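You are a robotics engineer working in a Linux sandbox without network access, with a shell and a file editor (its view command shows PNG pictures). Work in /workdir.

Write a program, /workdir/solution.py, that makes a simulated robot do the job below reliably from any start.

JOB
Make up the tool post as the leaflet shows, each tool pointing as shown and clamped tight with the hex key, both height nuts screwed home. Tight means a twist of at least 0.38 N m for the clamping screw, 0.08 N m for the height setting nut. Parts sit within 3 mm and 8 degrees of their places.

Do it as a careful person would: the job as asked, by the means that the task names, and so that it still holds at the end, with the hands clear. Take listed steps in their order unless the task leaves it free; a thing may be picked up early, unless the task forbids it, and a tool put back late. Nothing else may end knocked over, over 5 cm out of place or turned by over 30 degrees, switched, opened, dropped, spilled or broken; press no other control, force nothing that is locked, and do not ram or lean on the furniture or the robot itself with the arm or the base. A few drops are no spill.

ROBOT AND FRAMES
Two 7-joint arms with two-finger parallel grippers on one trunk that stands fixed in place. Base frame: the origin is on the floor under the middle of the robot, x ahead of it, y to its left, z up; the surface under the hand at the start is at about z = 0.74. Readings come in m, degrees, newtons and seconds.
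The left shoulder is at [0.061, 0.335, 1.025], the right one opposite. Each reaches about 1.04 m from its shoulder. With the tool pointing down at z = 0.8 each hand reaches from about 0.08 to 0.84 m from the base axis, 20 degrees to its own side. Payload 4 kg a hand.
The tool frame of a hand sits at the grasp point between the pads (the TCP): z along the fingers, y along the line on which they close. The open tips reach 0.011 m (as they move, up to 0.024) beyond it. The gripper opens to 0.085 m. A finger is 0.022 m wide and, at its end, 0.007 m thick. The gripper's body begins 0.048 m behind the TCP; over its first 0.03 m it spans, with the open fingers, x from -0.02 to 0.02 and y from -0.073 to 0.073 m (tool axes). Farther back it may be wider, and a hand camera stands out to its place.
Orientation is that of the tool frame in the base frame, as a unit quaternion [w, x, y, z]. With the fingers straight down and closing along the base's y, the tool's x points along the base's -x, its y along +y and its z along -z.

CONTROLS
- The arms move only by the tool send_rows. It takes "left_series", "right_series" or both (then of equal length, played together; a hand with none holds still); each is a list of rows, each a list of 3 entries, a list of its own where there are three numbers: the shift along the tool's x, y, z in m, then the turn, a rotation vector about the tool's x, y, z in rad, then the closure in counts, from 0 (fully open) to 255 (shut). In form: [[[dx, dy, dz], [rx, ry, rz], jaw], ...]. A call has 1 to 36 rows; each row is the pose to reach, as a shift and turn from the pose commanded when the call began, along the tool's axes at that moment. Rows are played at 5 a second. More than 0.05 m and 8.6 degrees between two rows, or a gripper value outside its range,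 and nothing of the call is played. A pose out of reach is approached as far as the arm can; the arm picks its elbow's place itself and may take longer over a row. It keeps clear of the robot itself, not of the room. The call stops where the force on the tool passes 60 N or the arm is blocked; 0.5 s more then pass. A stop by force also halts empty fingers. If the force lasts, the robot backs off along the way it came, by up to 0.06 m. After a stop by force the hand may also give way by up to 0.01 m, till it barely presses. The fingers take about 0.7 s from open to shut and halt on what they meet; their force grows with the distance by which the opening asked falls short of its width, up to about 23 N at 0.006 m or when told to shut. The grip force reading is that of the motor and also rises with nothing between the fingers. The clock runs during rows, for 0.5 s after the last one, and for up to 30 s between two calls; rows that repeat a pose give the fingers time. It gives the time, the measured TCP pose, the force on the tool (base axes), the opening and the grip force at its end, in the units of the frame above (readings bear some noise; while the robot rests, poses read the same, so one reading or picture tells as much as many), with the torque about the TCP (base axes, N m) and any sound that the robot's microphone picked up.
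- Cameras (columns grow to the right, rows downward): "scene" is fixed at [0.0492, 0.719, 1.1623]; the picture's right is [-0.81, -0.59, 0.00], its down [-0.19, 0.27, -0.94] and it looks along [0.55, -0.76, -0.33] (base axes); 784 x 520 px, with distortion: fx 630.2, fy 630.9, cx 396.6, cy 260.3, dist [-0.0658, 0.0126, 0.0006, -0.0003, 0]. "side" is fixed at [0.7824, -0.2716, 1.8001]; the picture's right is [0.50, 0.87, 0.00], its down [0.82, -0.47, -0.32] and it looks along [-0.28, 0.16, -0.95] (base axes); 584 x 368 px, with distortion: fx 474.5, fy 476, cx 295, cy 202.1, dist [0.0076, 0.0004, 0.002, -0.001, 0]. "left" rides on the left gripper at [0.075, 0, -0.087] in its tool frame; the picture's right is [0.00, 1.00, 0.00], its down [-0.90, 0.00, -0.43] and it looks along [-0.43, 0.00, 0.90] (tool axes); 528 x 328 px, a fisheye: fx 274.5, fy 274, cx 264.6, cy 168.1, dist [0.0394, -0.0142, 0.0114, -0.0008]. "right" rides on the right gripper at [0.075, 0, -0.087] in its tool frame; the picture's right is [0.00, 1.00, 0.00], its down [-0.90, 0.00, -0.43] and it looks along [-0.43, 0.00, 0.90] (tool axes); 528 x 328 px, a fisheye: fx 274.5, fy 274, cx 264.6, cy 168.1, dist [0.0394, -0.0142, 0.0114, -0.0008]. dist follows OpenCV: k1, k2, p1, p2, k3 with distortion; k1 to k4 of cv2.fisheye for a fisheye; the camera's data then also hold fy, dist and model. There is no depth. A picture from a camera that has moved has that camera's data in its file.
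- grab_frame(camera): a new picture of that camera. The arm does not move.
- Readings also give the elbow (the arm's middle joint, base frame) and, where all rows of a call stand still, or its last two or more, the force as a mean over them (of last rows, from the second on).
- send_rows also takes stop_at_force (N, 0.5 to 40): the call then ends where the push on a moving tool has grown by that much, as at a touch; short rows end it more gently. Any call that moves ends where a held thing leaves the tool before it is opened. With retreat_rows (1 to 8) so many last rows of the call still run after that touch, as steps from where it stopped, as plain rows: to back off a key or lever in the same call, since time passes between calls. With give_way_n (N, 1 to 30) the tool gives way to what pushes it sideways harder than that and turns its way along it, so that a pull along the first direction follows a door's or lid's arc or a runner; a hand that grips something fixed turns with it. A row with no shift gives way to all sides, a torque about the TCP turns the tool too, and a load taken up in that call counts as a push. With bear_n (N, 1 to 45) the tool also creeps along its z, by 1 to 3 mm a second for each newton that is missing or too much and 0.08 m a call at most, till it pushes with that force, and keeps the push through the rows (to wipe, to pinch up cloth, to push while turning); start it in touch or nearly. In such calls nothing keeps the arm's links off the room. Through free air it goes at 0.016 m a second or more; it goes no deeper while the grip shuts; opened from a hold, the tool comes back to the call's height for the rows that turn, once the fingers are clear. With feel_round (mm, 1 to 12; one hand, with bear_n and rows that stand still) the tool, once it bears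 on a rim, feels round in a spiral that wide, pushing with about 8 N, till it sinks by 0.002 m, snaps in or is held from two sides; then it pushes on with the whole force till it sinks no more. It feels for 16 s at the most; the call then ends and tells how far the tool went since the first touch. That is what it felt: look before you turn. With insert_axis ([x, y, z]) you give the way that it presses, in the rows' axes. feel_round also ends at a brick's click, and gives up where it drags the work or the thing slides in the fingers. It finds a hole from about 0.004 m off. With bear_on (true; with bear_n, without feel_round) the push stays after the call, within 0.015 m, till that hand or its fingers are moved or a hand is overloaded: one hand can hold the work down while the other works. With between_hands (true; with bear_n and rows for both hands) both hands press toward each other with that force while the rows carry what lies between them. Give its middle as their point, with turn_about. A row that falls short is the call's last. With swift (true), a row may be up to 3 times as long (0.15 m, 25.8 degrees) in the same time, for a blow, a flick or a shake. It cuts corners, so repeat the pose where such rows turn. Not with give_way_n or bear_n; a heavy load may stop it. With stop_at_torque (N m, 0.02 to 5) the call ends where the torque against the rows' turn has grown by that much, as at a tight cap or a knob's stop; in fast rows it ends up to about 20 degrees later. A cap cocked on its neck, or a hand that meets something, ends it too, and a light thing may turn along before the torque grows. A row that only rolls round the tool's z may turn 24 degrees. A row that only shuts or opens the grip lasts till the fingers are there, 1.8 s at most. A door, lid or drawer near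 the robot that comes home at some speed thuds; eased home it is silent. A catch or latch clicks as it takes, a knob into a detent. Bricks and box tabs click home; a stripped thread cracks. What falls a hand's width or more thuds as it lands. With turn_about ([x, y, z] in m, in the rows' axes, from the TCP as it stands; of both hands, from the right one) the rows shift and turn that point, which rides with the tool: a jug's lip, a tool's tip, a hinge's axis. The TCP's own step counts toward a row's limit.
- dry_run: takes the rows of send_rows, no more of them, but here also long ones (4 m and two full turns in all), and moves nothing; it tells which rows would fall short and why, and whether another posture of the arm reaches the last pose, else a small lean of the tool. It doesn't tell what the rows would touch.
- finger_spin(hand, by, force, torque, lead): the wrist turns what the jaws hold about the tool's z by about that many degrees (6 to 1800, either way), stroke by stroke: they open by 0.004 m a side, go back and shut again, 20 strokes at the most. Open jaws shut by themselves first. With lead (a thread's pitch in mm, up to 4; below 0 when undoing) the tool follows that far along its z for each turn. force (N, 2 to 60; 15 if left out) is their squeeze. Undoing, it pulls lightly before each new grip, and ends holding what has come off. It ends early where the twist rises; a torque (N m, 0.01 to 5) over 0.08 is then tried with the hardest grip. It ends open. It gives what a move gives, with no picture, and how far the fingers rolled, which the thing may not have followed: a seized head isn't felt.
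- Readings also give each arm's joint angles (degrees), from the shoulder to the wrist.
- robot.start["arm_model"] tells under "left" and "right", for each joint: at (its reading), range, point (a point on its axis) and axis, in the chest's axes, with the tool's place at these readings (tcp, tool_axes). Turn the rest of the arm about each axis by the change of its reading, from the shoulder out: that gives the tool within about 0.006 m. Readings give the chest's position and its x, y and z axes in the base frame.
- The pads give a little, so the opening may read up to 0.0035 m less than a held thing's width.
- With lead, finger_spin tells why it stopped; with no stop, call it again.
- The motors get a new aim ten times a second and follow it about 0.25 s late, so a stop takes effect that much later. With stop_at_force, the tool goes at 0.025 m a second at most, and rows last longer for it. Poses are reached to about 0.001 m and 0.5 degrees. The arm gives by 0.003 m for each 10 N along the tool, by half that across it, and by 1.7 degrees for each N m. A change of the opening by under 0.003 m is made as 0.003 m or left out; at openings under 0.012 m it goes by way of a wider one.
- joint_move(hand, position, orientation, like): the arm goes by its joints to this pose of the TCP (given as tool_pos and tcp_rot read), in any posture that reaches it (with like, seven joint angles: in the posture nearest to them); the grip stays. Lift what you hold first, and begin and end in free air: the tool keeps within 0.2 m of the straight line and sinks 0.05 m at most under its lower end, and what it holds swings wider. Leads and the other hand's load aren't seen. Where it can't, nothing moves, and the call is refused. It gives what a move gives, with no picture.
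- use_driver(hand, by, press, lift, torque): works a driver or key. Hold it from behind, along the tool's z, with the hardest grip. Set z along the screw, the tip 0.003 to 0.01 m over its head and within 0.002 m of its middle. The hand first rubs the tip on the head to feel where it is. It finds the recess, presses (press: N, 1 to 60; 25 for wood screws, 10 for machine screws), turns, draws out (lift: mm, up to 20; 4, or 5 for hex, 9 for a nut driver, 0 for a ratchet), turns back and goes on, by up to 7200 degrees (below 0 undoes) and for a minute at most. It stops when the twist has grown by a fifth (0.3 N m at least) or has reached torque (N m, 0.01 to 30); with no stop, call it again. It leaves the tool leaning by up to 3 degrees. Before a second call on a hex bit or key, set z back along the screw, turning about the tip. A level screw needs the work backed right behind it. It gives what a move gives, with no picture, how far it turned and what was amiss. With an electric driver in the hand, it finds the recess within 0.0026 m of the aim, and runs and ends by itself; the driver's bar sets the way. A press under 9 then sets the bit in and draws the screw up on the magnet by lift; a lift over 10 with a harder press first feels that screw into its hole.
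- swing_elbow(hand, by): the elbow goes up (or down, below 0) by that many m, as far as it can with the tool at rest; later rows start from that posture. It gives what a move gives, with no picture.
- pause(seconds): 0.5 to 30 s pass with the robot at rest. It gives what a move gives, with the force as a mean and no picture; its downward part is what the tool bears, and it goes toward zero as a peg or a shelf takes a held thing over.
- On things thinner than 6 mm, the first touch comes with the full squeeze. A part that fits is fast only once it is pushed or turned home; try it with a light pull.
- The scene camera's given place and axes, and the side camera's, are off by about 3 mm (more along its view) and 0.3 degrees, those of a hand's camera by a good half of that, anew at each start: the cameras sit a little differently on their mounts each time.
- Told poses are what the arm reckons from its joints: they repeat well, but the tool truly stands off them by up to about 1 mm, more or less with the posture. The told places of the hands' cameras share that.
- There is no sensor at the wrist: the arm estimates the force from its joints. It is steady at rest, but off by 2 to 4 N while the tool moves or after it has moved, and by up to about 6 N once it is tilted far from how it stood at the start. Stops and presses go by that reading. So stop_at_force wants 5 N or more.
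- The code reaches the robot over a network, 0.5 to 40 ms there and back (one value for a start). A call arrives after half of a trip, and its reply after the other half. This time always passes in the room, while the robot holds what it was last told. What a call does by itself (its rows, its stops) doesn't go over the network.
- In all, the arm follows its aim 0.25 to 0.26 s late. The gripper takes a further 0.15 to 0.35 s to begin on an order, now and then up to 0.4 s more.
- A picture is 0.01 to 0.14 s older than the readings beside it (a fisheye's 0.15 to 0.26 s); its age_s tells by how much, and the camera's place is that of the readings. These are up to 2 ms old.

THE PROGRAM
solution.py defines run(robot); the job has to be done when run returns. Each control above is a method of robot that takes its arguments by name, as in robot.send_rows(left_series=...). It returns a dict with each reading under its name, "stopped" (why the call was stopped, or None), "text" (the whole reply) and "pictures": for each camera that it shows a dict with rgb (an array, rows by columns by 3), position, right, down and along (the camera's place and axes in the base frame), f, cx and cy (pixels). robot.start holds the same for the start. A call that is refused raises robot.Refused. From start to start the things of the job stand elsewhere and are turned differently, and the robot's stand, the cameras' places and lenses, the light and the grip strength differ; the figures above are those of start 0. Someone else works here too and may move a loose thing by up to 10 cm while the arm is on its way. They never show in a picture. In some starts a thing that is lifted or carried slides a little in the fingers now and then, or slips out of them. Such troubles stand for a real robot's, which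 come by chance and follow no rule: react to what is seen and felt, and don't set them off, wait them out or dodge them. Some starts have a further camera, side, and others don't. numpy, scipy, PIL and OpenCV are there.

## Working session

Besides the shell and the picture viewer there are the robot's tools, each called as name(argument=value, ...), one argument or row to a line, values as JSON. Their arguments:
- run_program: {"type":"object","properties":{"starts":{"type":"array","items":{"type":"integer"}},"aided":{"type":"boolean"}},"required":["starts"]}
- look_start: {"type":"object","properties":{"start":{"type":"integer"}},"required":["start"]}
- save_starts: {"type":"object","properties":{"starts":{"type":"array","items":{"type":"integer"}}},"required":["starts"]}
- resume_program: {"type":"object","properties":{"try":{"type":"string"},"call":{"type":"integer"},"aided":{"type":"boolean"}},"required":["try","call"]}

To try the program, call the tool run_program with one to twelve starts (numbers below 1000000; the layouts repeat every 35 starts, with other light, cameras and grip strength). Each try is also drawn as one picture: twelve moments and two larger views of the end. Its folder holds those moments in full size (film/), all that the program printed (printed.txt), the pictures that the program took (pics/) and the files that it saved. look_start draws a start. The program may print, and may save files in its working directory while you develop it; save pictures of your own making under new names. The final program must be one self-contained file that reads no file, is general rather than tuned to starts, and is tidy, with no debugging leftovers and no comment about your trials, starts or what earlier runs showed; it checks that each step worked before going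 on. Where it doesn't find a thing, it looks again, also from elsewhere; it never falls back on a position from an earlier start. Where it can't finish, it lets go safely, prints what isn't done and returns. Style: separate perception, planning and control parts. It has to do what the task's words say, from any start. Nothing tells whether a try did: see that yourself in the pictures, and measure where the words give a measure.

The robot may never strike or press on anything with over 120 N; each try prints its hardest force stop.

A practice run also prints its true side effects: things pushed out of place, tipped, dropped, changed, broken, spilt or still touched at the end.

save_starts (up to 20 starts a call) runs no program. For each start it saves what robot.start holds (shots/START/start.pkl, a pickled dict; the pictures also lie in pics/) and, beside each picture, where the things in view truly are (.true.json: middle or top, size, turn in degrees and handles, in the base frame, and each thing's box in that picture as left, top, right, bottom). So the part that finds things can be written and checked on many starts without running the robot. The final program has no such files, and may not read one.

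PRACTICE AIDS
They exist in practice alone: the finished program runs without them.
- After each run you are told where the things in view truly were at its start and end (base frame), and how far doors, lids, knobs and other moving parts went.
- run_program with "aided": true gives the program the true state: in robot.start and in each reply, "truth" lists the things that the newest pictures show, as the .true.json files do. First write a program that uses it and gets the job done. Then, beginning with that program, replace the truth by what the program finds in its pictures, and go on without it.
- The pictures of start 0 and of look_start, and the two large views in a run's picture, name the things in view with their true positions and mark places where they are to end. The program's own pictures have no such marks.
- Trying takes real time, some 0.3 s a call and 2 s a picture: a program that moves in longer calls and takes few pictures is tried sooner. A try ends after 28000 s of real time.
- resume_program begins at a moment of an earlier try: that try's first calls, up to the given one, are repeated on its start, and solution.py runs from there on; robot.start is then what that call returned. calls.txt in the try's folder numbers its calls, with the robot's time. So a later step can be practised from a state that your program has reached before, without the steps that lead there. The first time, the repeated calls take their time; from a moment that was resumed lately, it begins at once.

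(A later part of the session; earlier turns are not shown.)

```bash
cd /workdir && cat src/40_reach.py src/42_terrain.py src/44_grasps.py src/46_plan.py
```

```text
# ======================================================================================================
# Planning
# ======================================================================================================

DOWN = np.diag([-1.0, 1.0, -1.0])
CAMERA = pose([0.075, 0, -0.087], frame([-0.43, 0, 0.903], [-0.903, 0, -0.43]))


class Reach:
    """What an arm can reach with its elbow up."""

    def __init__(self, model, chest):
        points, tool_z = np.array(model['point']), np.array(model['tool_axes'][2])
        self.shoulder = chest + points[1]
        self.upper, self.fore = np.linalg.norm(points[3] - points[1]), np.linalg.norm(points[5] - points[3])
        self.hand = np.linalg.norm(np.array(model['tcp']) - points[5])
        self.roll_sign = np.sign(np.dot(model['axis'][6], tool_z))

    def posture(self, poses):
        """Distance from shoulder to wrist, bend of the wrist and roll of the last joint, for poses of the tool."""
        T = np.asarray(poses)
        z = T[..., :3, 2]
        span = T[..., :3, 3] - self.hand * z - self.shoulder
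        length = np.linalg.norm(span, axis=-1, keepdims=True)
        along = span / length
        a = (self.upper ** 2 - self.fore ** 2 + length ** 2) / (2 * length)
        elbow = a * along + np.sqrt((self.upper ** 2 - a ** 2).clip(0)) * unit(Z - along * along[..., 2:])
        forearm = unit(span - elbow)
        hinge = np.cross(z, forearm)
        bend = np.degrees(np.arccos((forearm * z).sum(-1).clip(-1, 1)))
        roll = np.degrees(np.arctan2((hinge * T[..., :3, 0]).sum(-1), (hinge * T[..., :3, 1]).sum(-1)))
        return length[..., 0], bend, roll

    def slack(self, poses):
        """How much farther the arm could stretch."""
        return self.upper + self.fore - self.posture(poses)[0]

    def strain(self, poses, roll=None):
        """0 for an easy pose, growing towards the arm's limits, infinite beyond them."""
        length, bend, own_roll = self.posture(poses)
        roll = own_roll if roll is None else roll
        slack = self.upper + self.fore - length
        nearness = np.array([(0.06 - slack) / 0.052, (0.45 - length) / 0.13, (bend - 95) / 17, (52 - bend) / 22,
                             (abs(roll) - 110) / 58]).clip(0)
        return np.where(nearness.max(0) > 1, np.inf, (nearness ** 2).sum(0))

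    def line(self, start, goal, roll, step=0.045, turn=8.0):
        """Poses on a straight way, rolling the way round that the last joint (now at `roll`) allows."""
        leans = [swing(-Z, T[:3, 2]) for T in (start, goal)]
        yaws = [heading(-(spin(-lean) @ T[:3, 0])) for lean, T in zip(leans, (start, goal))]
        short = wrap(yaws[1] - yaws[0])
        best = None
        for by in (short, short - math.copysign(360, short)):
            sweep = abs(by) + math.degrees(np.linalg.norm(leans[1] - leans[0]))
            n = max(1, math.ceil(np.linalg.norm(goal[:3, 3] - start[:3, 3]) / step), math.ceil(sweep / turn))
            poses = [pose(start[:3, 3] + t * (goal - start)[:3, 3],
                          spin(leans[0] + t * (leans[1] - leans[0])) @ rot(Z, yaws[0] + t * by) @ DOWN)
                     for t in np.arange(n + 1) / n]
            rolls = np.unwrap(np.r_[roll, self.posture(poses)[2]], period=360)[1:]
            if best is None or abs(rolls[-1]) < abs(best[1][-1]):
                best = poses[1:], rolls[1:]
            if abs(rolls[-1]) < 180:
                break
        return best


def camera_pose(target, azimuth, dip, distance):
    """Tool pose whose camera looks at the target, facing that azimuth and dipped so far below the level."""
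    along = rot(Z, azimuth) @ rot(Y, dip)
    return pose(np.asarray(target) - distance * along[:, 0], frame(along[:, 0], along[:, 2])) @ inverse(CAMERA)




SLACK = 0.007    # by how much the fingers open beyond a part's width, at the least


@functools.cache
def hand_points(width):
    """Points on the fingers and on the rest of the hand, in the tool frame, at an opening in whole millimetres."""
    shape = hand_shape(width)
    fingers = np.vstack([np.vstack([s.skin(0.0025), s.edges(0.001)[0]]) for s in shape.solids[:4]])
    return fingers, shape.skin[shape.skin[:, 2] < (tip_reach(width) - 33) * MM]


class Terrain:
    """How high things stand over each spot of the bench, plain and widened by some margins."""

    ORIGIN, SIZE, MARGINS = np.array([0.15, -0.75]), (1000, 1500), (0, 1, 3, 6, 12)

    def __init__(self, bodies, bench, front):
        self.bench, self.front = bench, front
        self.top = np.full(self.SIZE, bench, np.float32)
        for body in bodies:
            for solid in body.shape.solids:
                self._raise(solid, body.T)
        self.wide = {m: cv2.dilate(self.top, cv2.getStructuringElement(cv2.MORPH_ELLIPSE, (2 * m + 1,) * 2))
                     for m in self.MARGINS}

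    def _raise(self, solid, T):
        cells = (apply(T, solid.corners)[:, :2] - self.ORIGIN) / MM
        (x0, y0), (x1, y1) = np.clip([cells.min(0), cells.max(0) + 2], 0, self.SIZE).astype(int)
        planes = solid.planes @ inverse(T)
        slope = np.where(abs(planes[:, 2]) < 1e-4, 1e-4, planes[:, 2])
        spots = np.stack(np.meshgrid(np.arange(x0, x1), np.arange(y0, y1), indexing='ij'), -1) * MM + self.ORIGIN
        heights = -(spots @ planes[:, :2].T + planes[:, 3]) / slope
        top, bottom = heights[..., slope > 0].min(-1), heights[..., slope < 0].max(-1)
        self.top[x0:x1, y0:y1] = np.maximum(self.top[x0:x1, y0:y1], np.where(top > bottom, top, 0))

    def read(self, layer, points):
        i, j = np.round((points[..., :2] - self.ORIGIN) / MM).astype(int).reshape(-1, 2).T
        return layer.take(i * self.SIZE[1] + j, mode='clip')

    def gap(self, points, margin):
        """How far the lowest of the points is above the things within so many millimetres of it."""
        return (points[..., 2].ravel() - self.read(self.wide[margin], points)).min()

    def crowding(self, T, *widths, graze=np.inf):
        """0 if the hand stands free at these openings, more as things come near, infinite if it would run into them.

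        `graze` is the cost of the finger tips coming down on something a little too early.
        """
        fingers, hand = (apply(T, np.vstack(p)) for p in zip(*[hand_points(round(w / MM)) for w in widths]))
        if self.gap(fingers, 1) < -0.001 or self.gap(hand, 3) < 0.003:
            return np.inf
        if self.gap(fingers, 1) < 0.0006:
            return graze
        return (2.0 * (self.gap(fingers, 3) < 0.0006) + 0.5 * (self.gap(fingers, 6) < 0.0006)
                + 2.0 * (self.gap(hand, 6) < 0.005) + 0.5 * (self.gap(hand, 12) < 0.01))

    def covered(self, points):
        """Which of the points lie well under something."""
        return points[:, 2] < self.read(self.top, points) - 0.015

    def way_out(self, points, towards):
        """The level shift towards a spot that draws the points out from under something; none if they lie open."""
        covered = self.covered(points)
        way = unit((towards - points[covered].mean(0)) * [1, 1, 0]) if covered.any() else 0 * X
        return next((d * way for d in np.arange(0.005, 0.09, 0.005) if not self.covered(points + (d - 0.004) * way).any()), 0 * X)

    def free_spots(self, low, high, radius, count):
        """Level spots well apart, on the bench or on a board, with at least so much room about them."""
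        (x0, y0), (x1, y1) = np.clip((np.array([low[:2], high[:2]]) - self.ORIGIN) / MM, 0, self.SIZE).astype(int)
        top, spots = self.top[x0:x1, y0:y1], []
        room = np.max([cv2.distanceTransform(np.pad(abs(top - self.bench - floor * MM) < MM, 1).astype(np.uint8),
                                             cv2.DIST_L2, 5)[1:-1, 1:-1] for floor in (0, BOARD_TOP)], 0) * MM
        while len(spots) < count and room.max() > radius:
            i, j = np.unravel_index(room.argmax(), room.shape)
            spots.append(np.r_[self.ORIGIN + np.array([x0 + i, y0 + j]) * MM, top[i, j]])
            cv2.circle(room, (int(j), int(i)), 90, 0, -1)
        return spots


def load_of(arm, width=None):
    """Points on the hand, also at a new opening, and on what it holds, in the tool frame."""
    hands = [points for w in {arm.width, width or 0.0} for points in hand_points(round(w / MM))]
    return np.vstack([thin(np.vstack(hands), 0.008), apply(arm.grip, arm.held.shape.skin) if arm.held else np.zeros((0, 3))])


def plan_route(arm, goal, terrain, width=None):
    """Legs that take the hand and its load up, over and down to the goal; None if there is no such way."""
    load = load_of(arm, width)
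    far = np.linalg.norm((goal - arm.T)[:2, 3]) > 0.06 or np.abs(goal - arm.T)[:3, :3].max() > 0.5
    home = pose([terrain.front + 0.05 if arm.held else 0.42, arm.sign * 0.24, 1.0], rot(Z, arm.sign * 150) @ DOWN)

    def above(T, lowest):
        T = shifted(T, max(0.0, lowest - apply(T, load)[:, 2].min()) * Z)
        for _ in range(8):
            if arm.reach.slack(T) < 0.009:
                T = shifted(T, 0.003 * unit((arm.reach.shoulder - T[:3, 3]) * [1, 1, 0]))
        return T

    for detour, height in itertools.product((False, True), (0.08, 0.11, 0.14, 0.18) if far else (0, 0.04, 0.08, 0.11, 0.14)):
        stops = [above(arm.T, terrain.bench + height), *[home] * detour, above(goal, terrain.bench + height)]
        roll, clear = arm.roll, True
        for a, b in zip(stops, stops[1:]):
            poses, rolls = arm.reach.line(a, b, roll, 0.015, 8)
            roll = rolls[-1]
            bends = arm.reach.posture(poses)[1]
            clear = (clear and arm.reach.slack(poses).min() > 0.004 and bends.max() < 117 and bends.min() > min(24, bends[0] - 2)
                     and terrain.gap(np.array([apply(T, load) for T in [a, *poses]]), 12) > 0.012)
        if clear:
            return [*stops, goal]
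    return None


class Grasp:
    """A way to hold a part: the tool's pose in the part's frame, the opening, and how poor a hold it is.

    The point of the part lies `aside` from the middle of the pads and `depth` behind their tips. A grasp that can bring
    the part to its place has a `lead`: the shift from that place at which the fingers must let go. In a `hanging` grasp
    the part swings unless it is upright.
    """

    def __init__(self, point, closing, approach, width, aside, depth, cost, lead, hanging=False):
        R = frame(approach, closing)
        self.point, self.width, self.cost, self.hanging = np.array(point) * MM, width * MM, cost, hanging
        self.T = pose(self.point - MM * (aside * R[:, 0] + (tip_reach(width) - depth) * R[:, 2]), R)
        self.shallow = depth < 3.5 and lead is None
        self.lead = None if lead is None else pose(np.array(lead) * MM)


def pinches(point, closing, approach, width, pads, cost=0.0, lead=None, hanging=False):
    """Grasps at one point, with the hand either way round. Each of the pads is (pitch, aside, depth)."""
    return [Grasp(point, sign * closing, rot(closing, pitch) @ approach, width, sign * aside, depth,
                  cost + (pitch / 70) ** 2 + 0.4 * max(0.0, 5.5 - depth), lead, hanging)
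            for pitch, aside, depth in pads for sign in BOTH]


def either_way(*pads):
    return [(sign * pitch, sign * aside, depth) for pitch, aside, depth in pads for sign in BOTH]


GRASPS = {
    PLUNGERS: [*pinches((-5, 0, 8), Y, -Z, 15.8, [(0, -6, 6.3)], lead=(-12, 0, 0)),
               *pinches((0, 0, 11), Y, -Z, 15.8, [(0, 0, 8), (20, 0, 5.5)]),
               *pinches((2.5, 0, 12.3), Y, -Z, 15.8, [(45, 0, 3.5)]),
               *pinches((0, 0, 13), Y, -Z, 15.8, [(0, 0, 2)], 1.0),
               *pinches((7, 0, 8), Y, -X, 15.8, [(0, 0, 10), (0, 0, 2), *either_way((25, 3, 6))]),
               *pinches((0, 0, 11), X, -Z, 19.8, [(0, 0, 8), (25, 0, 5)])],
    SPINDLES: [*pinches((0, 0, 41), Y, -Z, 13.9, [(0, 0, 6), (20, -3, 6)], lead=(0, 0, 2)),
               *pinches((0, 0, 38.5), Y, -Z, 13.9, [(67, -6.5, 5), (82, -6, 8)], lead=(0, 0, 4)),
               *pinches((0, 0, 30), Y, -Z, 21.4, [(37, 4, 6), (52, 4, 6)], 2.0, lead=(0, 0, 4)),
               *pinches((0, 0, 14), Y, Z, 13.9, [(0, 0, 6), (-60, -4, 3.8), (-98, 0, 6)], 1.0),
               *pinches((0, 0, 22), rot(Y, -8) @ Z, rot(Y, -8) @ -X, 44, [(0, 0, 7), (0, 5, 7), (0, -5, 7)], 1.5)],
    HOLDERS: [*[grasp for yaw, cost in ((0, 0.0), (45, 0.7), (90, 0.7), (135, 0.7)) for grasp in pinches(
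                  (STUD_X, 0, 49), level(yaw), -Z, 7.3, [(0, 0, 6.5), *either_way((18, 0, 6))], cost, (0, 0, 8), True)],
              *[grasp for s in BOTH for grasp in (
                  *pinches((0, s * 27, 26), X, -Z, 35, [(0, 0, 14), (-s * 45, 0, 12)], 2.0),
                  *pinches((0, s * 30, 19), X, -s * Y, 35, [(0, 0, 14)], 2.0),
                  *[g for t in BOTH for g in pinches((t * 7, s * 27, 19), Z, -t * X, 37.5, [(0, 0, 12), (s * t * 45, 0, 12)], 2.0)])]],
    TOOLS: [*[grasp for x, lead in ((29, 25), (-34, -36)) for z, depth in ((7, 5.5), (9, 4.5))
              for grasp in pinches((x, 0, z), Y, -Z, 11.8, [(0, 0, depth)], lead=(lead, 0, 1.3))],
            *[grasp for roll in (0, 90, 180, 270) for x in (-42, -3, 38) for grasp in pinches(
                np.array([x, 0, 6]) + rot(X, roll) @ Z, rot(X, roll) @ Y, rot(X, roll) @ -Z, 11.9,
                [(0, 0, 5.5), *either_way((25, 7, 4.2))], abs(x) / 60)]],
    SCREWS: [*pinches((0, 0, 26), Y, -Z, 13, [(0, 0, 5), (25, -7, 3.5)], lead=(0, 0, 0)),
             *pinches((0, 0, 24), Y, -Z, 13, [(37, 7, 3.9), (52, 6, 3.6), (67, 3, 3.7), (82, -1, 5.5)], lead=(0, 0, 1)),
             *pinches((0, 0, 8), Y, Z, 7.5, [(0, 0, 5), (-50, -8, 2.5), (-98, -2, 3.2)], 1.0),
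             *pinches((0, 0, 14), rot(Y, -8) @ Z, rot(Y, -8) @ -X, 28.3, [(0, 0, 4.2)], 1.5),
             *pinches((0, 0, 14), rot(Y, -8) @ Z, rot(Y, -8) @ -X, 28.3, either_way((0, 9, 4)), 2.5)],
    NUTS: [*pinches((0, 0, 26), Y, -Z, 21.8, [(0, 0, 7)], lead=(0, 0, 0)),
           *pinches((0, 0, 25), Y, -Z, 21.8, [(20, 2, 6), (38, 4, 7), (53, 4, 7), (68, 3, 7), (98, 0, 8)]),
           *pinches((0, 0, 2), Y, Z, 29.5, [(0, 0, 8), (-40, -3, 7)], 1.0),
           *pinches((0, 0, 15.5), Z, -X, 31, [(0, 0, 8)], 1.5)],
    KEYS: [Grasp((0, 0, 91.7), -Y, X, 6, 0, 15, 0.0, (0, 0, 0)),
           *[grasp for s in BOTH for z, cost in ((32, 0.0), (18, 0.7), (46, 0.7)) for grasp in (
               *pinches((0, 0, z), X, s * Y, 6.9, [(0, 0, 6), *either_way((25, 3, 5))], cost),
               *pinches((0, 0, z), X, s * Y, 6.9, [(0, 0, 2)], cost),
               *[g for roll in (-30, 30) for g in pinches((0, 0, z), level(roll), s * level(90 + roll), 6, [(0, 0, 2)], cost)])],
           *[grasp for z, pads in ((36, [(0, 0, 5)]), (14, [(0, 0, 2), *either_way((18, 0, 4))]))
             for roll in (-30, 0, 30, 150, 180, 210) for grasp in pinches(
                 (0, 0, z), level(90 + roll), level(roll), 6 if roll % 180 == 0 else 6.9, pads, 1.0)]]}

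# The ways in which a part may be put down between two grasps.
RESTS = {PLUNGERS: [np.eye(3), rot(Y, -90)], SPINDLES: [np.eye(3), rot(Y, -82)], TOOLS: [np.eye(3)], SCREWS: [rot(Y, -82)],
         HOLDERS: [np.eye(3), rot(X, 90), rot(X, -90), rot(Y, 90), rot(Y, -90)], NUTS: [np.eye(3), rot(Y, -98)]}

# The free room that each needs about its middle for that.
FOOTPRINTS = {PLUNGERS: 0.025, SPINDLES: 0.032, TOOLS: 0.058, SCREWS: 0.03, HOLDERS: 0.052, NUTS: 0.03, KEYS: 0.06}


def labellings(kind, T):
    """The poses that stand for the same lie of a part; those of a turned part start with its y axis level."""
    if kind.tints is not SILVER:
        return T @ np.array(kind.twins)
    if kind.round or abs(T[2, 2]) < 0.8:
        T = T @ pose(rotation=rot(Z, heading(T[2, :3])))
    return T @ np.array([pose(rotation=rot(Z, a)) for a in range(0, 360, 30 if kind.round else 60)])


@functools.cache
def hands_apart(first, second):
    """Whether two hands can hold a part at once in these grasps, and each can come and go."""
    points = thin(np.vstack(hand_points(round(first.width / MM) + 14)), 0.006)
    shape = hand_shape(round(second.width / MM) + 14)
    return all(shape.depth(apply(pose(b * Z) @ inverse(second.T) @ first.T @ pose(-a * Z), points)).min() > 0.006
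               for a, b in ((0, 0), (0.03, 0), (0, 0.03), (0.06, 0), (0, 0.06)))


def meeting(giver, first, taker, second, terrain):
    """The cost of a hand-over, and the pose above the bench at which the part goes most easily from one grasp to the other."""
    if not hands_apart(first, second):
        return np.inf, None
    across = giver.sign * (second.T - first.T)[:3, 2]
    middle = (first.T + second.T)[:3, 3] / 2
    angles = np.array(list(itertools.product(range(0, 360, 15), (0, -20, 20), (0, -25, 25))))
    rotations = Rotation.from_euler('yxz', angles, degrees=True).as_matrix() @ frame(Y, X) @ frame(across, [3, 5, 7]).T
    poses = np.array([pose([terrain.front + 0.11, 0, terrain.bench + 0.22] - R @ middle, R) for R in rotations])
    costs = (angles[:, 1:] ** 2).sum(1) / 2000
    for arm, grasp in ((giver, first), (taker, second)):
        tools = poses @ grasp.T
        costs = costs + arm.reach.strain(tools) + arm.reach.strain(tools @ pose(-0.06 * Z))
        costs[(tools[:, 2, 2] > 0.05) | (arm.sign * tools[:, 1, 2] > -0.3)] = np.inf
    hands = np.vstack([apply(grasp.T, hand_points(round(grasp.width / MM) + 14)[1]) for grasp in (first, second)])
    return next(((costs[k], poses[k]) for k in np.argsort(costs)[:40] if terrain.gap(apply(poses[k], hands), 12) > 0.025),
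                (np.inf, None))


class Goal:
    """Poses at any of which a part is wanted, and the grasps that may bring it there, with their leads.

    It comes by way of a place shifted by `via`, and with the given arm, if any.
    """

    def __init__(self, places, leads, via=0.025 * Z, arm=None):
        self.places, self.leads, self.via, self.arm = places, leads, via, arm


def fitting_leads(kind):
    return {grasp: grasp.lead for grasp in GRASPS[kind] if grasp.lead is not None}


def resting_leads(kind):
    return dict.fromkeys(GRASPS[kind], np.eye(4))


Step = collections.namedtuple('Step', 'action arm grasp T')


class Planner:
    """The cheapest chain of picking, putting down and handing over that takes a part to its goal.

    The graph's nodes are holds (an arm and a grasp) and stands (the part's pose now, its places, and its rests). Its
    edges start with hopeful costs, and are checked for room only once a shortest path runs over them.
    """

    PUT, PASS = 5.0, 6.0

    def __init__(self, arms, terrain, part, goal, rests):
        self.terrain, self.kind, self.goal, self.failures = terrain, part.kind, goal, part.failures
        self.holds = [(arm, grasp) for arm in arms for grasp in GRASPS[part.kind]]
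        self.stands = [part.T, *goal.places, *rests]
        self.first_spot = 1 + len(goal.places)
        self.twins = np.array([labellings(part.kind, T) for T in self.stands])
        self.twins[1:self.first_spot] = np.array(goal.places)[:, None]
        self.strains = np.array([self._strains(arm, grasp) for arm, grasp in self.holds])
        holder = next((arm for arm in arms if arm.held is part), None)
        self.source = self.holds.index((holder, holder.grasp)) if holder else len(self.holds)
        self.checked = {}

    def _tools(self, grasp, stand):
        lead = self.goal.leads.get(grasp, np.eye(4)) if 0 < stand < self.first_spot else np.eye(4)
        return self.twins[stand] @ lead @ grasp.T

    def _strains(self, arm, grasp):
        tools = self.twins @ grasp.T
        tools[1:self.first_spot] = [self._tools(grasp, stand) for stand in range(1, self.first_spot)]
        possible = (tools[..., 2, 2] < -0.1) & (abs(tools[..., 2, 1]) < 0.55)
        possible &= self.twins[..., 2, 2] > (0.85 if grasp.hanging else -2)
        possible[1:self.first_spot, 1:] = False
        possible[1:self.first_spot] &= grasp in self.goal.leads and self.goal.arm in (None, arm)
        possible[self.first_spot:] &= tools[self.first_spot:, :, 2, 2] < -0.45
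        before = tools.copy()
        before[..., :3, 3] += 0.035 * Z
        before[1:self.first_spot, :, :3, 3] += self.goal.via - 0.035 * Z
        strains = np.full(possible.shape, np.inf)
        strains[possible] = (np.maximum(arm.reach.strain(tools[possible]), arm.reach.strain(before[possible]))
                             + 2 * abs(tools[possible][:, 2, 1]))
        return strains

    def _check_stand(self, hold, stand):
        grasp, tools, best = self.holds[hold][1], self._tools(self.holds[hold][1], stand), (np.inf, None)
        for twin in np.argsort(self.strains[hold, stand]):
            if self.strains[hold, stand, twin] < best[0]:
                cost = self.strains[hold, stand, twin] + self.terrain.crowding(
                    tools[twin], grasp.width, grasp.width + SLACK, graze=np.inf if stand else 9.0)
                best = min(best, (cost, self.twins[stand, twin]), key=lambda item: item[0])
        return best

    def _may_pass(self, first, second):
        return (first[0] is not second[0] and np.linalg.norm(first[1].point - second[1].point) > 0.04
                and first[1].T[:3, 2] @ second[1].T[:3, 2] < 0.6 and self.kind in (TOOLS, KEYS))

    def solve(self):
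        """The cost and the steps; an infinite cost and no steps if there is no way."""
        n, m = len(self.holds), len(self.stands)
        tolls, extras = np.full((2, n + m, n + m), np.inf)
        tolls[n:, :n] = [0.01 + grasp.cost + 3 * self.failures[grasp] for _, grasp in self.holds]
        tolls[n + 1:n + self.first_spot] = np.inf
        tolls[:n, n + 1:] = np.where(np.arange(1, m) < self.first_spot, 0.01, self.PUT)
        tolls[:n, :n] = [[self.PASS + b[1].cost if self._may_pass(a, b) else np.inf for b in self.holds] for a in self.holds]
        extras[:n, n:], extras[n:, :n], extras[:n, :n] = self.strains.min(2), self.strains.min(2).T, 0
        for hold, stand in np.argwhere(np.isfinite(extras[:n, n:n + self.first_spot])):
            self._check(hold, n + stand, extras)
        for _ in range(1500):
            costs, before = csgraph.dijkstra(csgraph.csgraph_from_dense(tolls + extras, null_value=np.inf),
                                             indices=self.source, return_predecessors=True)
            path = [n + 1 + costs[n + 1:n + self.first_spot].argmin()]
            if np.isinf(costs[path[0]]):
                break
            while path[0] != self.source:
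                path.insert(0, before[path[0]])
            edges = list(zip(path, path[1:]))
            if not sum(self._check(*sorted(edge), extras) for edge in edges):
                return costs[path[-1]], [self._step(*edge) for edge in edges]
        return np.inf, []

    def any_pick(self):
        """The easiest way to pick the part up, wherever that may lead; None if there is none."""
        picks = [(*self._check_stand(hold, 0), arm, grasp) for hold, (arm, grasp) in enumerate(self.holds)]
        cost, T, arm, grasp = min(picks, key=lambda pick: pick[0] + pick[3].cost + 3 * self.failures[pick[3]])
        return Step('pick', arm, grasp, T) if np.isfinite(cost) else None

    def _check(self, hold, other, extras):
        """Find the true cost of an edge; tells whether that was still to do."""
        if (hold, other) in self.checked:
            return False
        n = len(self.holds)
        cost, self.checked[hold, other] = (self._check_stand(hold, other - n) if other >= n else
                                           meeting(*self.holds[hold], *self.holds[other], self.terrain))
        extras[hold, other] = extras[other, hold] = cost
        return True

    def _step(self, source, target):
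        n = len(self.holds)
        action = 'pick' if source >= n else 'pass' if target < n else 'place' if target < n + self.first_spot else 'put'
        return Step(action, *self.holds[target if target < n else source], self.checked[tuple(sorted((source, target)))])


def push_ways(part, terrain, skin, floor):
    """The ways in which a part can be slid, well behind the bench's front edge: each shift, and the room that it gains."""
    core = np.maximum(skin - 0.0015 * unit(skin - part.middle), floor * Z - X - Y)
    if part.kind in (TOOLS, KEYS) and not terrain.covered(core).all():
        core = core[~terrain.covered(core)]
    room = cv2.distanceTransform((terrain.top < floor + 0.003).astype(np.uint8), cv2.DIST_L2, 5).clip(0, 30)
    brink = min(terrain.front + 0.03, skin[:, 0].min())
    for way in map(level, range(0, 360, 15)):
        ends = list(itertools.takewhile(
            lambda d: terrain.gap(core + d * way, 0) > -0.002 and (skin + d * way)[:, 0].min() > brink,
            np.arange(0.004, 0.05, 0.004)))[2:]
        rooms = [terrain.read(room, skin + d * way) for d in ends]
        gains = [r.min() + r.mean() + 50 * d for r, d in zip(rooms, ends)]
        if ends:
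            yield (ends[np.argmax(gains)] + 0.004) * way, max(gains)


def plan_push(arms, part, terrain, whole):
    """A short push with the shut fingers that gives a hemmed-in part the most room; None if there is none.

    The terrain is given without the part and with it. Gives the arm, where it starts, the shift, and whether the fingers
    have to drag the part by its top, for want of room beside it.
    """
    skin = apply(part.T, part.shape.skin)
    floor = max(skin[:, 2].min(), np.percentile(terrain.read(terrain.top, skin), 25))
    crown = skin[skin[:, 2] > skin[:, 2].max() - MM].mean(0)
    tips = hand_points(0)[0]
    tips = tips[tips[:, 2] > (tip_reach(0) - 8) * MM]
    best = (np.inf, None)
    for shift, gain in push_ways(part, terrain, skin, floor):
        way, across = unit(shift), unit(np.cross(Z, shift))
        back = (skin[abs((skin - part.middle) @ across) < 0.008] @ way).min()
        for yaw, lean in itertools.product(range(0, 360, 90), [0 * X, *(0.45 * level(a) for a in range(0, 360, 45))]):
            R = spin(lean) @ rot(Z, heading(way) + yaw) @ DOWN
            points = tips @ R.T
            beside = pose((back - 0.004 - (points @ way).max()) * way + (floor + 0.002 - points[:, 2].min()) * Z
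                          + (part.middle - points.mean(0)) @ across * across, R)
            upon = pose(crown + 0.002 * Z - points[points[:, 2] < points[:, 2].min() + MM].mean(0), R)
            for arm, (start, drag) in itertools.product(arms, ((beside, False), (upon, True))):
                path = [shifted(start, t * shift) for t in np.linspace(0, 1, 5)]
                cost = (arm.reach.strain([shifted(start, 0.035 * Z), *path]).max() + np.linalg.norm(lean) + 4 * drag
                        - gain / 4)
                if cost < best[0]:
                    cost += (terrain if drag else whole).crowding(start, 0.0) + max(terrain.crowding(T, 0.0) for T in path)
                    best = min(best, (cost, (arm, start, shift, drag)), key=lambda item: item[0])
    return best[1]
```

```bash
cd /workdir && cat src/72_handling.py src/90_job.py; cat t76.py; cat t34.py; cat inject.py
```

```text
class Porter(Scout):
    """Fetching parts: picking, putting down, and handing over."""

    def gauge(self, arm, *views):
        """Measure how the part sits in the fingers, and notice if it has slid.

        A hand's own camera sees a long part edge on, and cannot tell that; the other hand's can.
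        """
        part, views = arm.held, views or [arm.look()]
        across = views[0].arm is not arm
        others = self.world.bodies([part]) + [Body(hand_shape(round(arm.width / MM)), arm.T)] * across
        held = (part, arm.T, arm.grasp, arm.first_grip, views, others)
        best = gauge_grip(*held, (1.2, 0.7, 1.0), 1.5) if across else gauge_grip(*held)
        if best.match < 0.65 and (across or part.kind not in (TOOLS, KEYS)):
            slid = gauge_slide(*held)
            note('slid?', best.match, slid.match)
            if slid.match > best.match + 0.12:
                best, arm.first_grip = slid, inverse(arm.T) @ slid.T
        change = inverse(arm.T) @ best.T @ inverse(arm.grip)    # dev
        note('gauge', (apply(change, apply(arm.grip, part.shape.middle)) - apply(arm.grip, part.shape.middle)) / MM, np.degrees(rotvec(change[:3, :3])), best.match, view=views[0], bodies=[best, *others[-1:]])
        part.T, part.match, arm.grip = best.T, best.match, inverse(arm.T) @ best.T

    def pick(self, arm, part, grasp):
        """Take a last look from just above, and take the part; in a shallow grasp the fingers go on until they touch."""
        terrain, planned = self.terrain([part]), part.T
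        goal = planned @ grasp.T
        slack = min((0.016, 0.011, SLACK), key=lambda s: terrain.crowding(goal, grasp.width, grasp.width + s, graze=9 - s))
        up, deeper = -downhill(goal), 0.002 * grasp.shallow
        part.failures[grasp] += 1
        self.go(arm, shifted(goal, 0.035 * up), grasp.width + slack)
        view, others = arm.look(), self.world.bodies([part])
        views, part.views = [view, *part.views], []
        refine(part, views, others, BENCH)
        refit(part, [view], (0.6, 0.6, 0.1), (0.1, 0.1, 1), others, (4, 2.5, 1.5), slack=0.05)
        part.T = min(labellings(part.kind, part.T), key=lambda T: np.abs(T - planned).sum())
        note('hover', (part.T @ grasp.T - goal)[:3, 3] / MM, part.match, view=view, bodies=[part])
        if part.match < 0.85 * part.kind.seen:
            raise Missing(part)
        left = arm.push(shifted(part.T @ grasp.T, -deeper * up), 7 if deeper else 12, step=0.02)
        if left > 0.0025 + deeper or not arm.take(part, grasp):
            note('missed', (arm.T - part.T @ grasp.T)[:3, 3] / MM, arm.width / MM, arm.force)
            arm.set_jaw(jaw_for(grasp.width + slack))
            arm.move(0.04 * up)
            raise Trouble(f'the fingers did not get hold of the {part.kind.name}')
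        note('took', arm.width / MM, grasp.width / MM, arm.reading('grasp_force'), left / MM - deeper / MM)
        out = terrain.way_out(apply(part.T, part.shape.skin), arm.T[:3, 3]) * (part.kind in (TOOLS, KEYS))
        if out.any():
            arm.move(0.002 * Z + out, step=0.005, stop_at_force=15)
        arm.play([shifted(arm.T, z * MM * Z) for z in (2, 5, 9, 13, 17, 22, 28, 38, 50, 50, 50)])
        self.gauge(arm)
        part.failures[grasp] -= 1

    def put_down(self, arm, T):
        self.go(arm, arm.carrying(shifted(T, 0.025 * Z)))
        self.gauge(arm)
        arm.glide(arm.carrying(shifted(T, 0.006 * Z)), step=0.01)
        arm.push(arm.carrying(shifted(T, -0.5 * MM * Z)), 6, step=0.002)
        arm.held.T = T
        arm.release()
        arm.play([shifted(arm.T, z * MM * Z) for z in (4, 10, 20, 40)])

    def set_down(self, arm):
        """Lower what is held on a free spot by touch alone and let go; it then has to be looked for."""
        part = arm.held
        spots = self.free_spots(part)
        if not spots:
            raise Trouble(f'there is no room to put the {part.kind.name} down')
        above = 0.03 + part.middle[2] - apply(arm.T, load_of(arm))[:, 2].min()
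        poses = [shifted(turned(arm.T, rot(Z, yaw), part.middle), spot + above * Z - part.middle)
                 for spot in spots for yaw in range(0, 360, 30)]
        terrain = self.terrain()
        self.go(arm, min(poses, key=lambda T: arm.reach.strain(T) + min(terrain.crowding(shifted(T, -0.028 * Z), arm.width), 9)))
        arm.push(shifted(arm.T, -0.045 * Z), 6)
        arm.release(0.014)
        arm.play([shifted(arm.T, z * MM * Z) for z in (4, 10, 20, 40)])
        raise Missing(part)

    def hand_over(self, taker, grasp, T):
        giver = self.other(taker)
        part = giver.held
        self.go(giver, giver.carrying(T))
        goal = part.T @ grasp.T
        aside = unit(np.cross(np.cross(goal[:3, 2], giver.T[:3, 2]), goal[:3, 2]))
        taker.travel(shifted(goal @ pose(-0.07 * Z), 0.05 * aside), self.terrain(), grasp.width + 0.03)
        views = [taker.look()]
        taker.glide(goal @ pose(-0.055 * Z), step=0.02, rest=2)
        self.gauge(giver, *views, taker.look())
        taker.set_jaw(jaw_for(grasp.width + 0.014))
        taker.glide(part.T @ grasp.T @ pose(-0.045 * Z), step=0.02)
        if part.match < part.kind.seen or taker.push(part.T @ grasp.T, 12, step=0.02) > 0.002 or not taker.take(part, grasp):
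            taker.set_jaw(jaw_for(grasp.width + 0.014))
            taker.glide(taker.T @ pose(-0.07 * Z), step=0.02)
            raise Trouble(f'the {part.kind.name} could not be handed over')
        note('took', taker.width / MM, grasp.width / MM, taker.force, giver.force)
        giver.release(0.014)
        giver.glide(giver.T @ pose(-0.07 * Z), step=0.02)
        self.gauge(taker)

    def free_spots(self, part, keep_clear=()):
        world = self.world
        terrain = Terrain([*world.obstacles([part]), *keep_clear], BENCH, world.front)
        middle = world.home[:3, 3]
        return terrain.free_spots([world.front, middle[1] - 0.48], middle + [0.1, 0.48, 0], FOOTPRINTS[part.kind], 10)

    def rests_for(self, part, keep_clear=()):
        """Where a part may be put down for a while: the key on its rest, either way up, the others on free spots."""
        if part.kind is KEYS:
            return [self.world.key_home @ turned(np.eye(4), rot(Z, turn), 0.016 * X) for turn in (0, 180)]
        return [shifted(resting(part.shape, rot(Z, yaw) @ rotation, 0), spot)
                for spot in self.free_spots(part, keep_clear) for rotation in RESTS[part.kind] for yaw in range(0, 360, 30)]

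    def spare(self, kind, point):
        """The part of a kind that is in a hand, or else the loose one nearest to a point."""
        for search in (lambda: None, self.search_all, self.search_block):
            search()
            parts = [part for part in self.world.parts if part.kind is kind and not part.seat]
            if parts:
                return min(parts, key=lambda part: np.linalg.norm(part.middle - point) + (part in self.loose()))
        raise Trouble(f'no {kind.name} is to be seen')

    def bring(self, part, goal):
        """Get a part into a grasp that can take it to its goal; gives that last step.

        A part with no such way is dropped into another lie in the open, or else pushed there.
        """
        for _ in range(10):
            planner = Planner(self.arms, self.terrain([part]), part, goal, self.rests_for(part))
            cost, steps = planner.solve()
            note('plan', part.kind.name, cost, steps=steps)
            step = steps[0] if steps else planner.any_pick()
            if steps and step.action == 'place':
                return step
            if steps and step.action == 'pass':
                self.hand_over(step.arm, step.grasp, step.T)
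            elif steps and step.action == 'put':
                self.put_down(step.arm, step.T)
            elif part not in self.loose():
                self.set_down(next(arm for arm in self.arms if arm.held is part))
            elif not part.views:
                self.inspect(step.arm if step else self.arm_near(part.middle), part)
            elif step and sum(part.failures.values()) < 2:
                part.T = step.T
                self.pick(step.arm, part, step.grasp)
            else:
                self.push_free(part)
        raise Trouble(f'the {part.kind.name} did not get into the right grasp')

    def push_free(self, part):
        """Push a part that the fingers cannot get at into the open; it then has to be looked for again."""
        part.failures.clear()
        push = plan_push(self.arms, part, self.terrain([part]), self.terrain())
        if push and not socketed(part.T, self.world.fixtures):
            arm, start, shift, drag = push
            self.go(arm, shifted(start, 0.035 * Z), 0.0)
            arrived = arm.push(start, 8, step=0.01) < 0.004
            if arrived and drag:
                arm.play([shifted(arm.T, t * shift) for t in np.linspace(-0.4, 1, 20).clip(0)], bear_n=4)
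            elif arrived:
                arm.push(shifted(arm.T, shift), 10)
                arm.move(-0.003 * unit(shift))
            note('pushed', drag, shift / MM, (arm.T - start)[:3, 3] / MM)
            arm.move(0.04 * Z)
        raise Missing(part)

    def lay_aside(self, part, keep_clear=()):
        step = self.bring(part, Goal(self.rests_for(part, keep_clear), resting_leads(part.kind)))
        self.put_down(step.arm, step.T)

    def upright(self, arm, tips, width, yaws=range(0, 360, 15), but=()):
        """The easiest pose that has the fingers straight down with their tips at a point."""
        poses = [pose(tips + tip_reach(width / MM) * MM * Z, rot(Z, yaw) @ DOWN) for yaw in yaws]
        terrain = self.terrain(but)
        costs = arm.reach.strain(poses) + abs(arm.reach.posture(poses)[2] - arm.roll) / 400
        return poses[np.argmin(costs + [min(terrain.crowding(T, width), 9) for T in poses])]

    def feel_height(self, arm, top, force=8):
        """Press the shut fingers on a spot; tells by how much it stands higher than it should."""
        goal = self.upright(arm, top + 0.014 * Z, 0)
        self.go(arm, goal, 0.0)
        arm.push(shifted(goal, -0.019 * Z), force, step=0.003)
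        error = arm.T[2, 3] - goal[2, 3] + 0.014
        note('height', error / MM, arm.force)
        arm.glide(goal, step=0.01)
        return error


class Job(Mover):
    """The leaflet's steps in their order, each tried again when it goes wrong."""

    def steps(self):
        fit = {PLUNGERS: self.fit_plunger, SPINDLES: self.fit_spindle, HOLDERS: self.fit_holder, TOOLS: self.fit_tool,
               SCREWS: self.fit_screw, NUTS: self.fit_nut}
        fitting = [(f'fit {seat.name}', functools.partial(fit[seat.kind], seat)) for seat in SEATS]
        return [('find the things', self.survey), ('draw the block within reach', self.draw_in), *fitting[:-2],
                *[(f'tighten {seat.name}', functools.partial(self.tighten, seat)) for seat in SCREW_SEATS],
                ('put the key back', self.return_key), *fitting[-2:],
                *[(f'check {seat.name}', functools.partial(self.fit_spindle, seat)) for seat in SPINDLE_SEATS],
                ('put the block back', self.push_back)]

    def attempt(self, name, action, tries=10):
        """Tells whether the action got done."""
        trouble = None
        for failures in range(tries):
            note('STEP', name, failures, job=self)
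            try:
                if trouble:
                    self.recover(trouble, failures)
                action()
                return True
            except Trouble as error:
                print(f'{name}: {error}')
                trouble = error
        return False

    def recover(self, trouble, failures):
        if isinstance(trouble, Missing):
            self.presume_seated(trouble.part)
            self.look_for(trouble.part, failures > 1)
        elif failures % 2 == 0 and self.world.home is not None:
            self.empty_hands()
            if failures % 4 == 0:
                self.search_all()

    def empty_hands(self):
        """Put down what is held; where that fails, it may not sit in the fingers as it is thought to."""
        try:
            for arm in self.arms:
                if arm.held and arm.held.kind is KEYS:
                    self.return_key()
                elif arm.held:
                    self.lay_aside(arm.held)
        except Trouble:
            for arm in self.arms:
                if arm.held:
                    self.set_down(arm)
            raise

    def let_be(self):
        """Put down whatever is held, see that the block is in its place, and take both hands away."""
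        if any(arm.held for arm in self.arms):
            self.attempt('put down what is held', self.empty_hands, 2)
        if self.world.home is not None and not any(arm.held for arm in self.arms):
            self.attempt('leave the block in its place', self.push_back, 1)
        for arm in self.arms:
            self.attempt(f'take the {arm.side} hand away', functools.partial(self.park, arm), 2)

    def carry_out(self, first=0):
        steps = self.steps()[first:]
        while steps and self.attempt(*steps[0]):
            steps.pop(0)
        self.let_be()
        print('Not done: ' + ', '.join(name for name, _ in steps) if steps else 'The tool post is made up.')


def run(robot):
    Job(robot).carry_out()
exec(open('/workdir/t34.py').read())
cases=[('049_start11/c1141',1141,1159),('049_start11/c1141',1141,1176),('049_start12/c0738',738,756),('049_start15/c0899',899,919),('048_start19/c1153',1119,1137),('048_start19/c1170',1179,1198),('047_start18/c0833',833,852),('049_start22/c0744',744,777),('049_start21/c1285',1285,1305)]
ims=[]
for st,lo,hi in cases:
    job=restore(None,st); w=job.world; views=allshots(st.split('/')[0],lo,hi)
    part=next(p for p in w.parts if p.kind is KEYS); others=w.bodies([part]); t=time.process_time()
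    key=find_key(views,others,BENCH,part.middle)
    print(st,len(views),part.middle*1e3,key and (key.middle*1e3,round(key.match,2)),round(time.process_time()-t,1))
    if key:
        for v in key.views[:2]: show(v,[key],'t',size=300); ims.append(cv2.imread('o%04d_t.jpg'%CALLS[0])); os.remove('o%04d_t.jpg'%CALLS[0])
while len(ims)%6: ims.append(ims[0]*0)
cv2.imwrite('v/a.png',np.vstack([np.hstack(ims[i:i+6]) for i in range(0,len(ims),6)]))
exec(open('/workdir/t30.py').read())
def topmap(job, focus=None, half=0.12, name=None):
    t=job.terrain(); c=np.round((focus[:2]-t.ORIGIN)/MM).astype(int); h=int(half/MM)
    top=t.top[c[0]-h:c[0]+h,c[1]-h:c[1]+h][::-1,::-1]
    im=cv2.applyColorMap((np.sqrt(((top-BENCH)/0.09).clip(0,1))*255).astype(np.uint8),cv2.COLORMAP_VIRIDIS)
    return cv2.resize(im,(400,400),interpolation=cv2.INTER_NEAREST)
def why(job,part,goal):
    P=Planner(job.arms, job.terrain([part]), part, goal, job.rests_for(part))
    c,s=P.solve(); print(c,desc(s))
    for h,(arm,g) in enumerate(P.holds):
        if np.isfinite(P.strains[h,0].min()):
            k=P.strains[h,0].argmin(); T=P._tools(g,0)[k]; f,hd=(apply(T,p) for p in hand_points(round(g.width/MM))); f2,hd2=(apply(T,p) for p in hand_points(round(g.width/MM)+7))
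            print(arm.side,h%len(GRASPS[part.kind]),g.point*1e3,round(P.strains[h,0,k],2),P._check_stand(h,0)[0],np.round(np.array([P.terrain.gap(f,1),P.terrain.gap(hd,3),P.terrain.gap(f2,1),P.terrain.gap(hd2,3)])*1e3,1))
def allshots(run,lo=0,hi=99999): return [shot(run,int(f[-8:-4])) for f in sorted(glob.glob(f'runs/{run}/s*.pkl')) if lo<=int(f[-8:-4])<=hi]

# Practice only: let go of a part on purpose now and then, to exercise the recovery.
_rng = np.random.default_rng()
DROP = {'t': None, 'key': int(_rng.choice(5, p=[0.12, 0.22, 0.22, 0.22, 0.22])), 'pick': int(_rng.integers(1, 17)), 'keys': 0, 'picks': 0}
_pick, _withdraw, _call2 = Job.pick, Job.withdraw_key, Arm.call
def _arm_drop(job, lo, hi): DROP['t'] = job.arms[0].readings['t'] + _rng.uniform(lo, hi)
def pick(self, arm, part, grasp):
    _pick(self, arm, part, grasp)
    if part.kind is KEYS:
        if DROP['key'] == 0: DROP['key'] = -1; _arm_drop(self, 0, 6)
    else:
        DROP['picks'] += 1
        if DROP['picks'] == DROP['pick']: _arm_drop(self, 0, 6)
def withdraw_key(self, arm, key, axis):
    _withdraw(self, arm, key, axis); DROP['keys'] += 1
    if DROP['keys'] == DROP['key']: _arm_drop(self, 0, 5)
def call2(self, control, **a):
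    name = self.side + '_series'
    if DROP['t'] is not None and self.held and list(a) == [name] and len(a[name]) > 1 and a[name][0][2] == SHUT:
        k = max(0, int((DROP['t'] - self.readings['t']) / 0.2))
        if k < len(a[name]):
            DROP['t'] = None; part, self.held = self.held, None
            rows = a[name][:k] + [[r[0], r[1], jaw_for(self.width + 0.01)] for r in (a[name][k:] + a[name][-1:] * 3)[:3]]
            _call2(self, control, **{name: rows[-36:] if len(rows) <= 36 else rows[:36]})
            self.set_jaw(jaw_for(self.width + 0.01)); self.set_jaw(SHUT)
            if self.width > 0.002: self.set_jaw(jaw_for(0.06)); self.move(0.03 * Z); self.set_jaw(SHUT)
            part.T = self.T @ self.grip
            print('INJECTED drop of', part.kind.name, np.round(part.middle, 3).tolist())
            raise Missing(part)
    return _call2(self, control, **a)
Job.pick, Job.withdraw_key, Arm.call = pick, withdraw_key, call2
```

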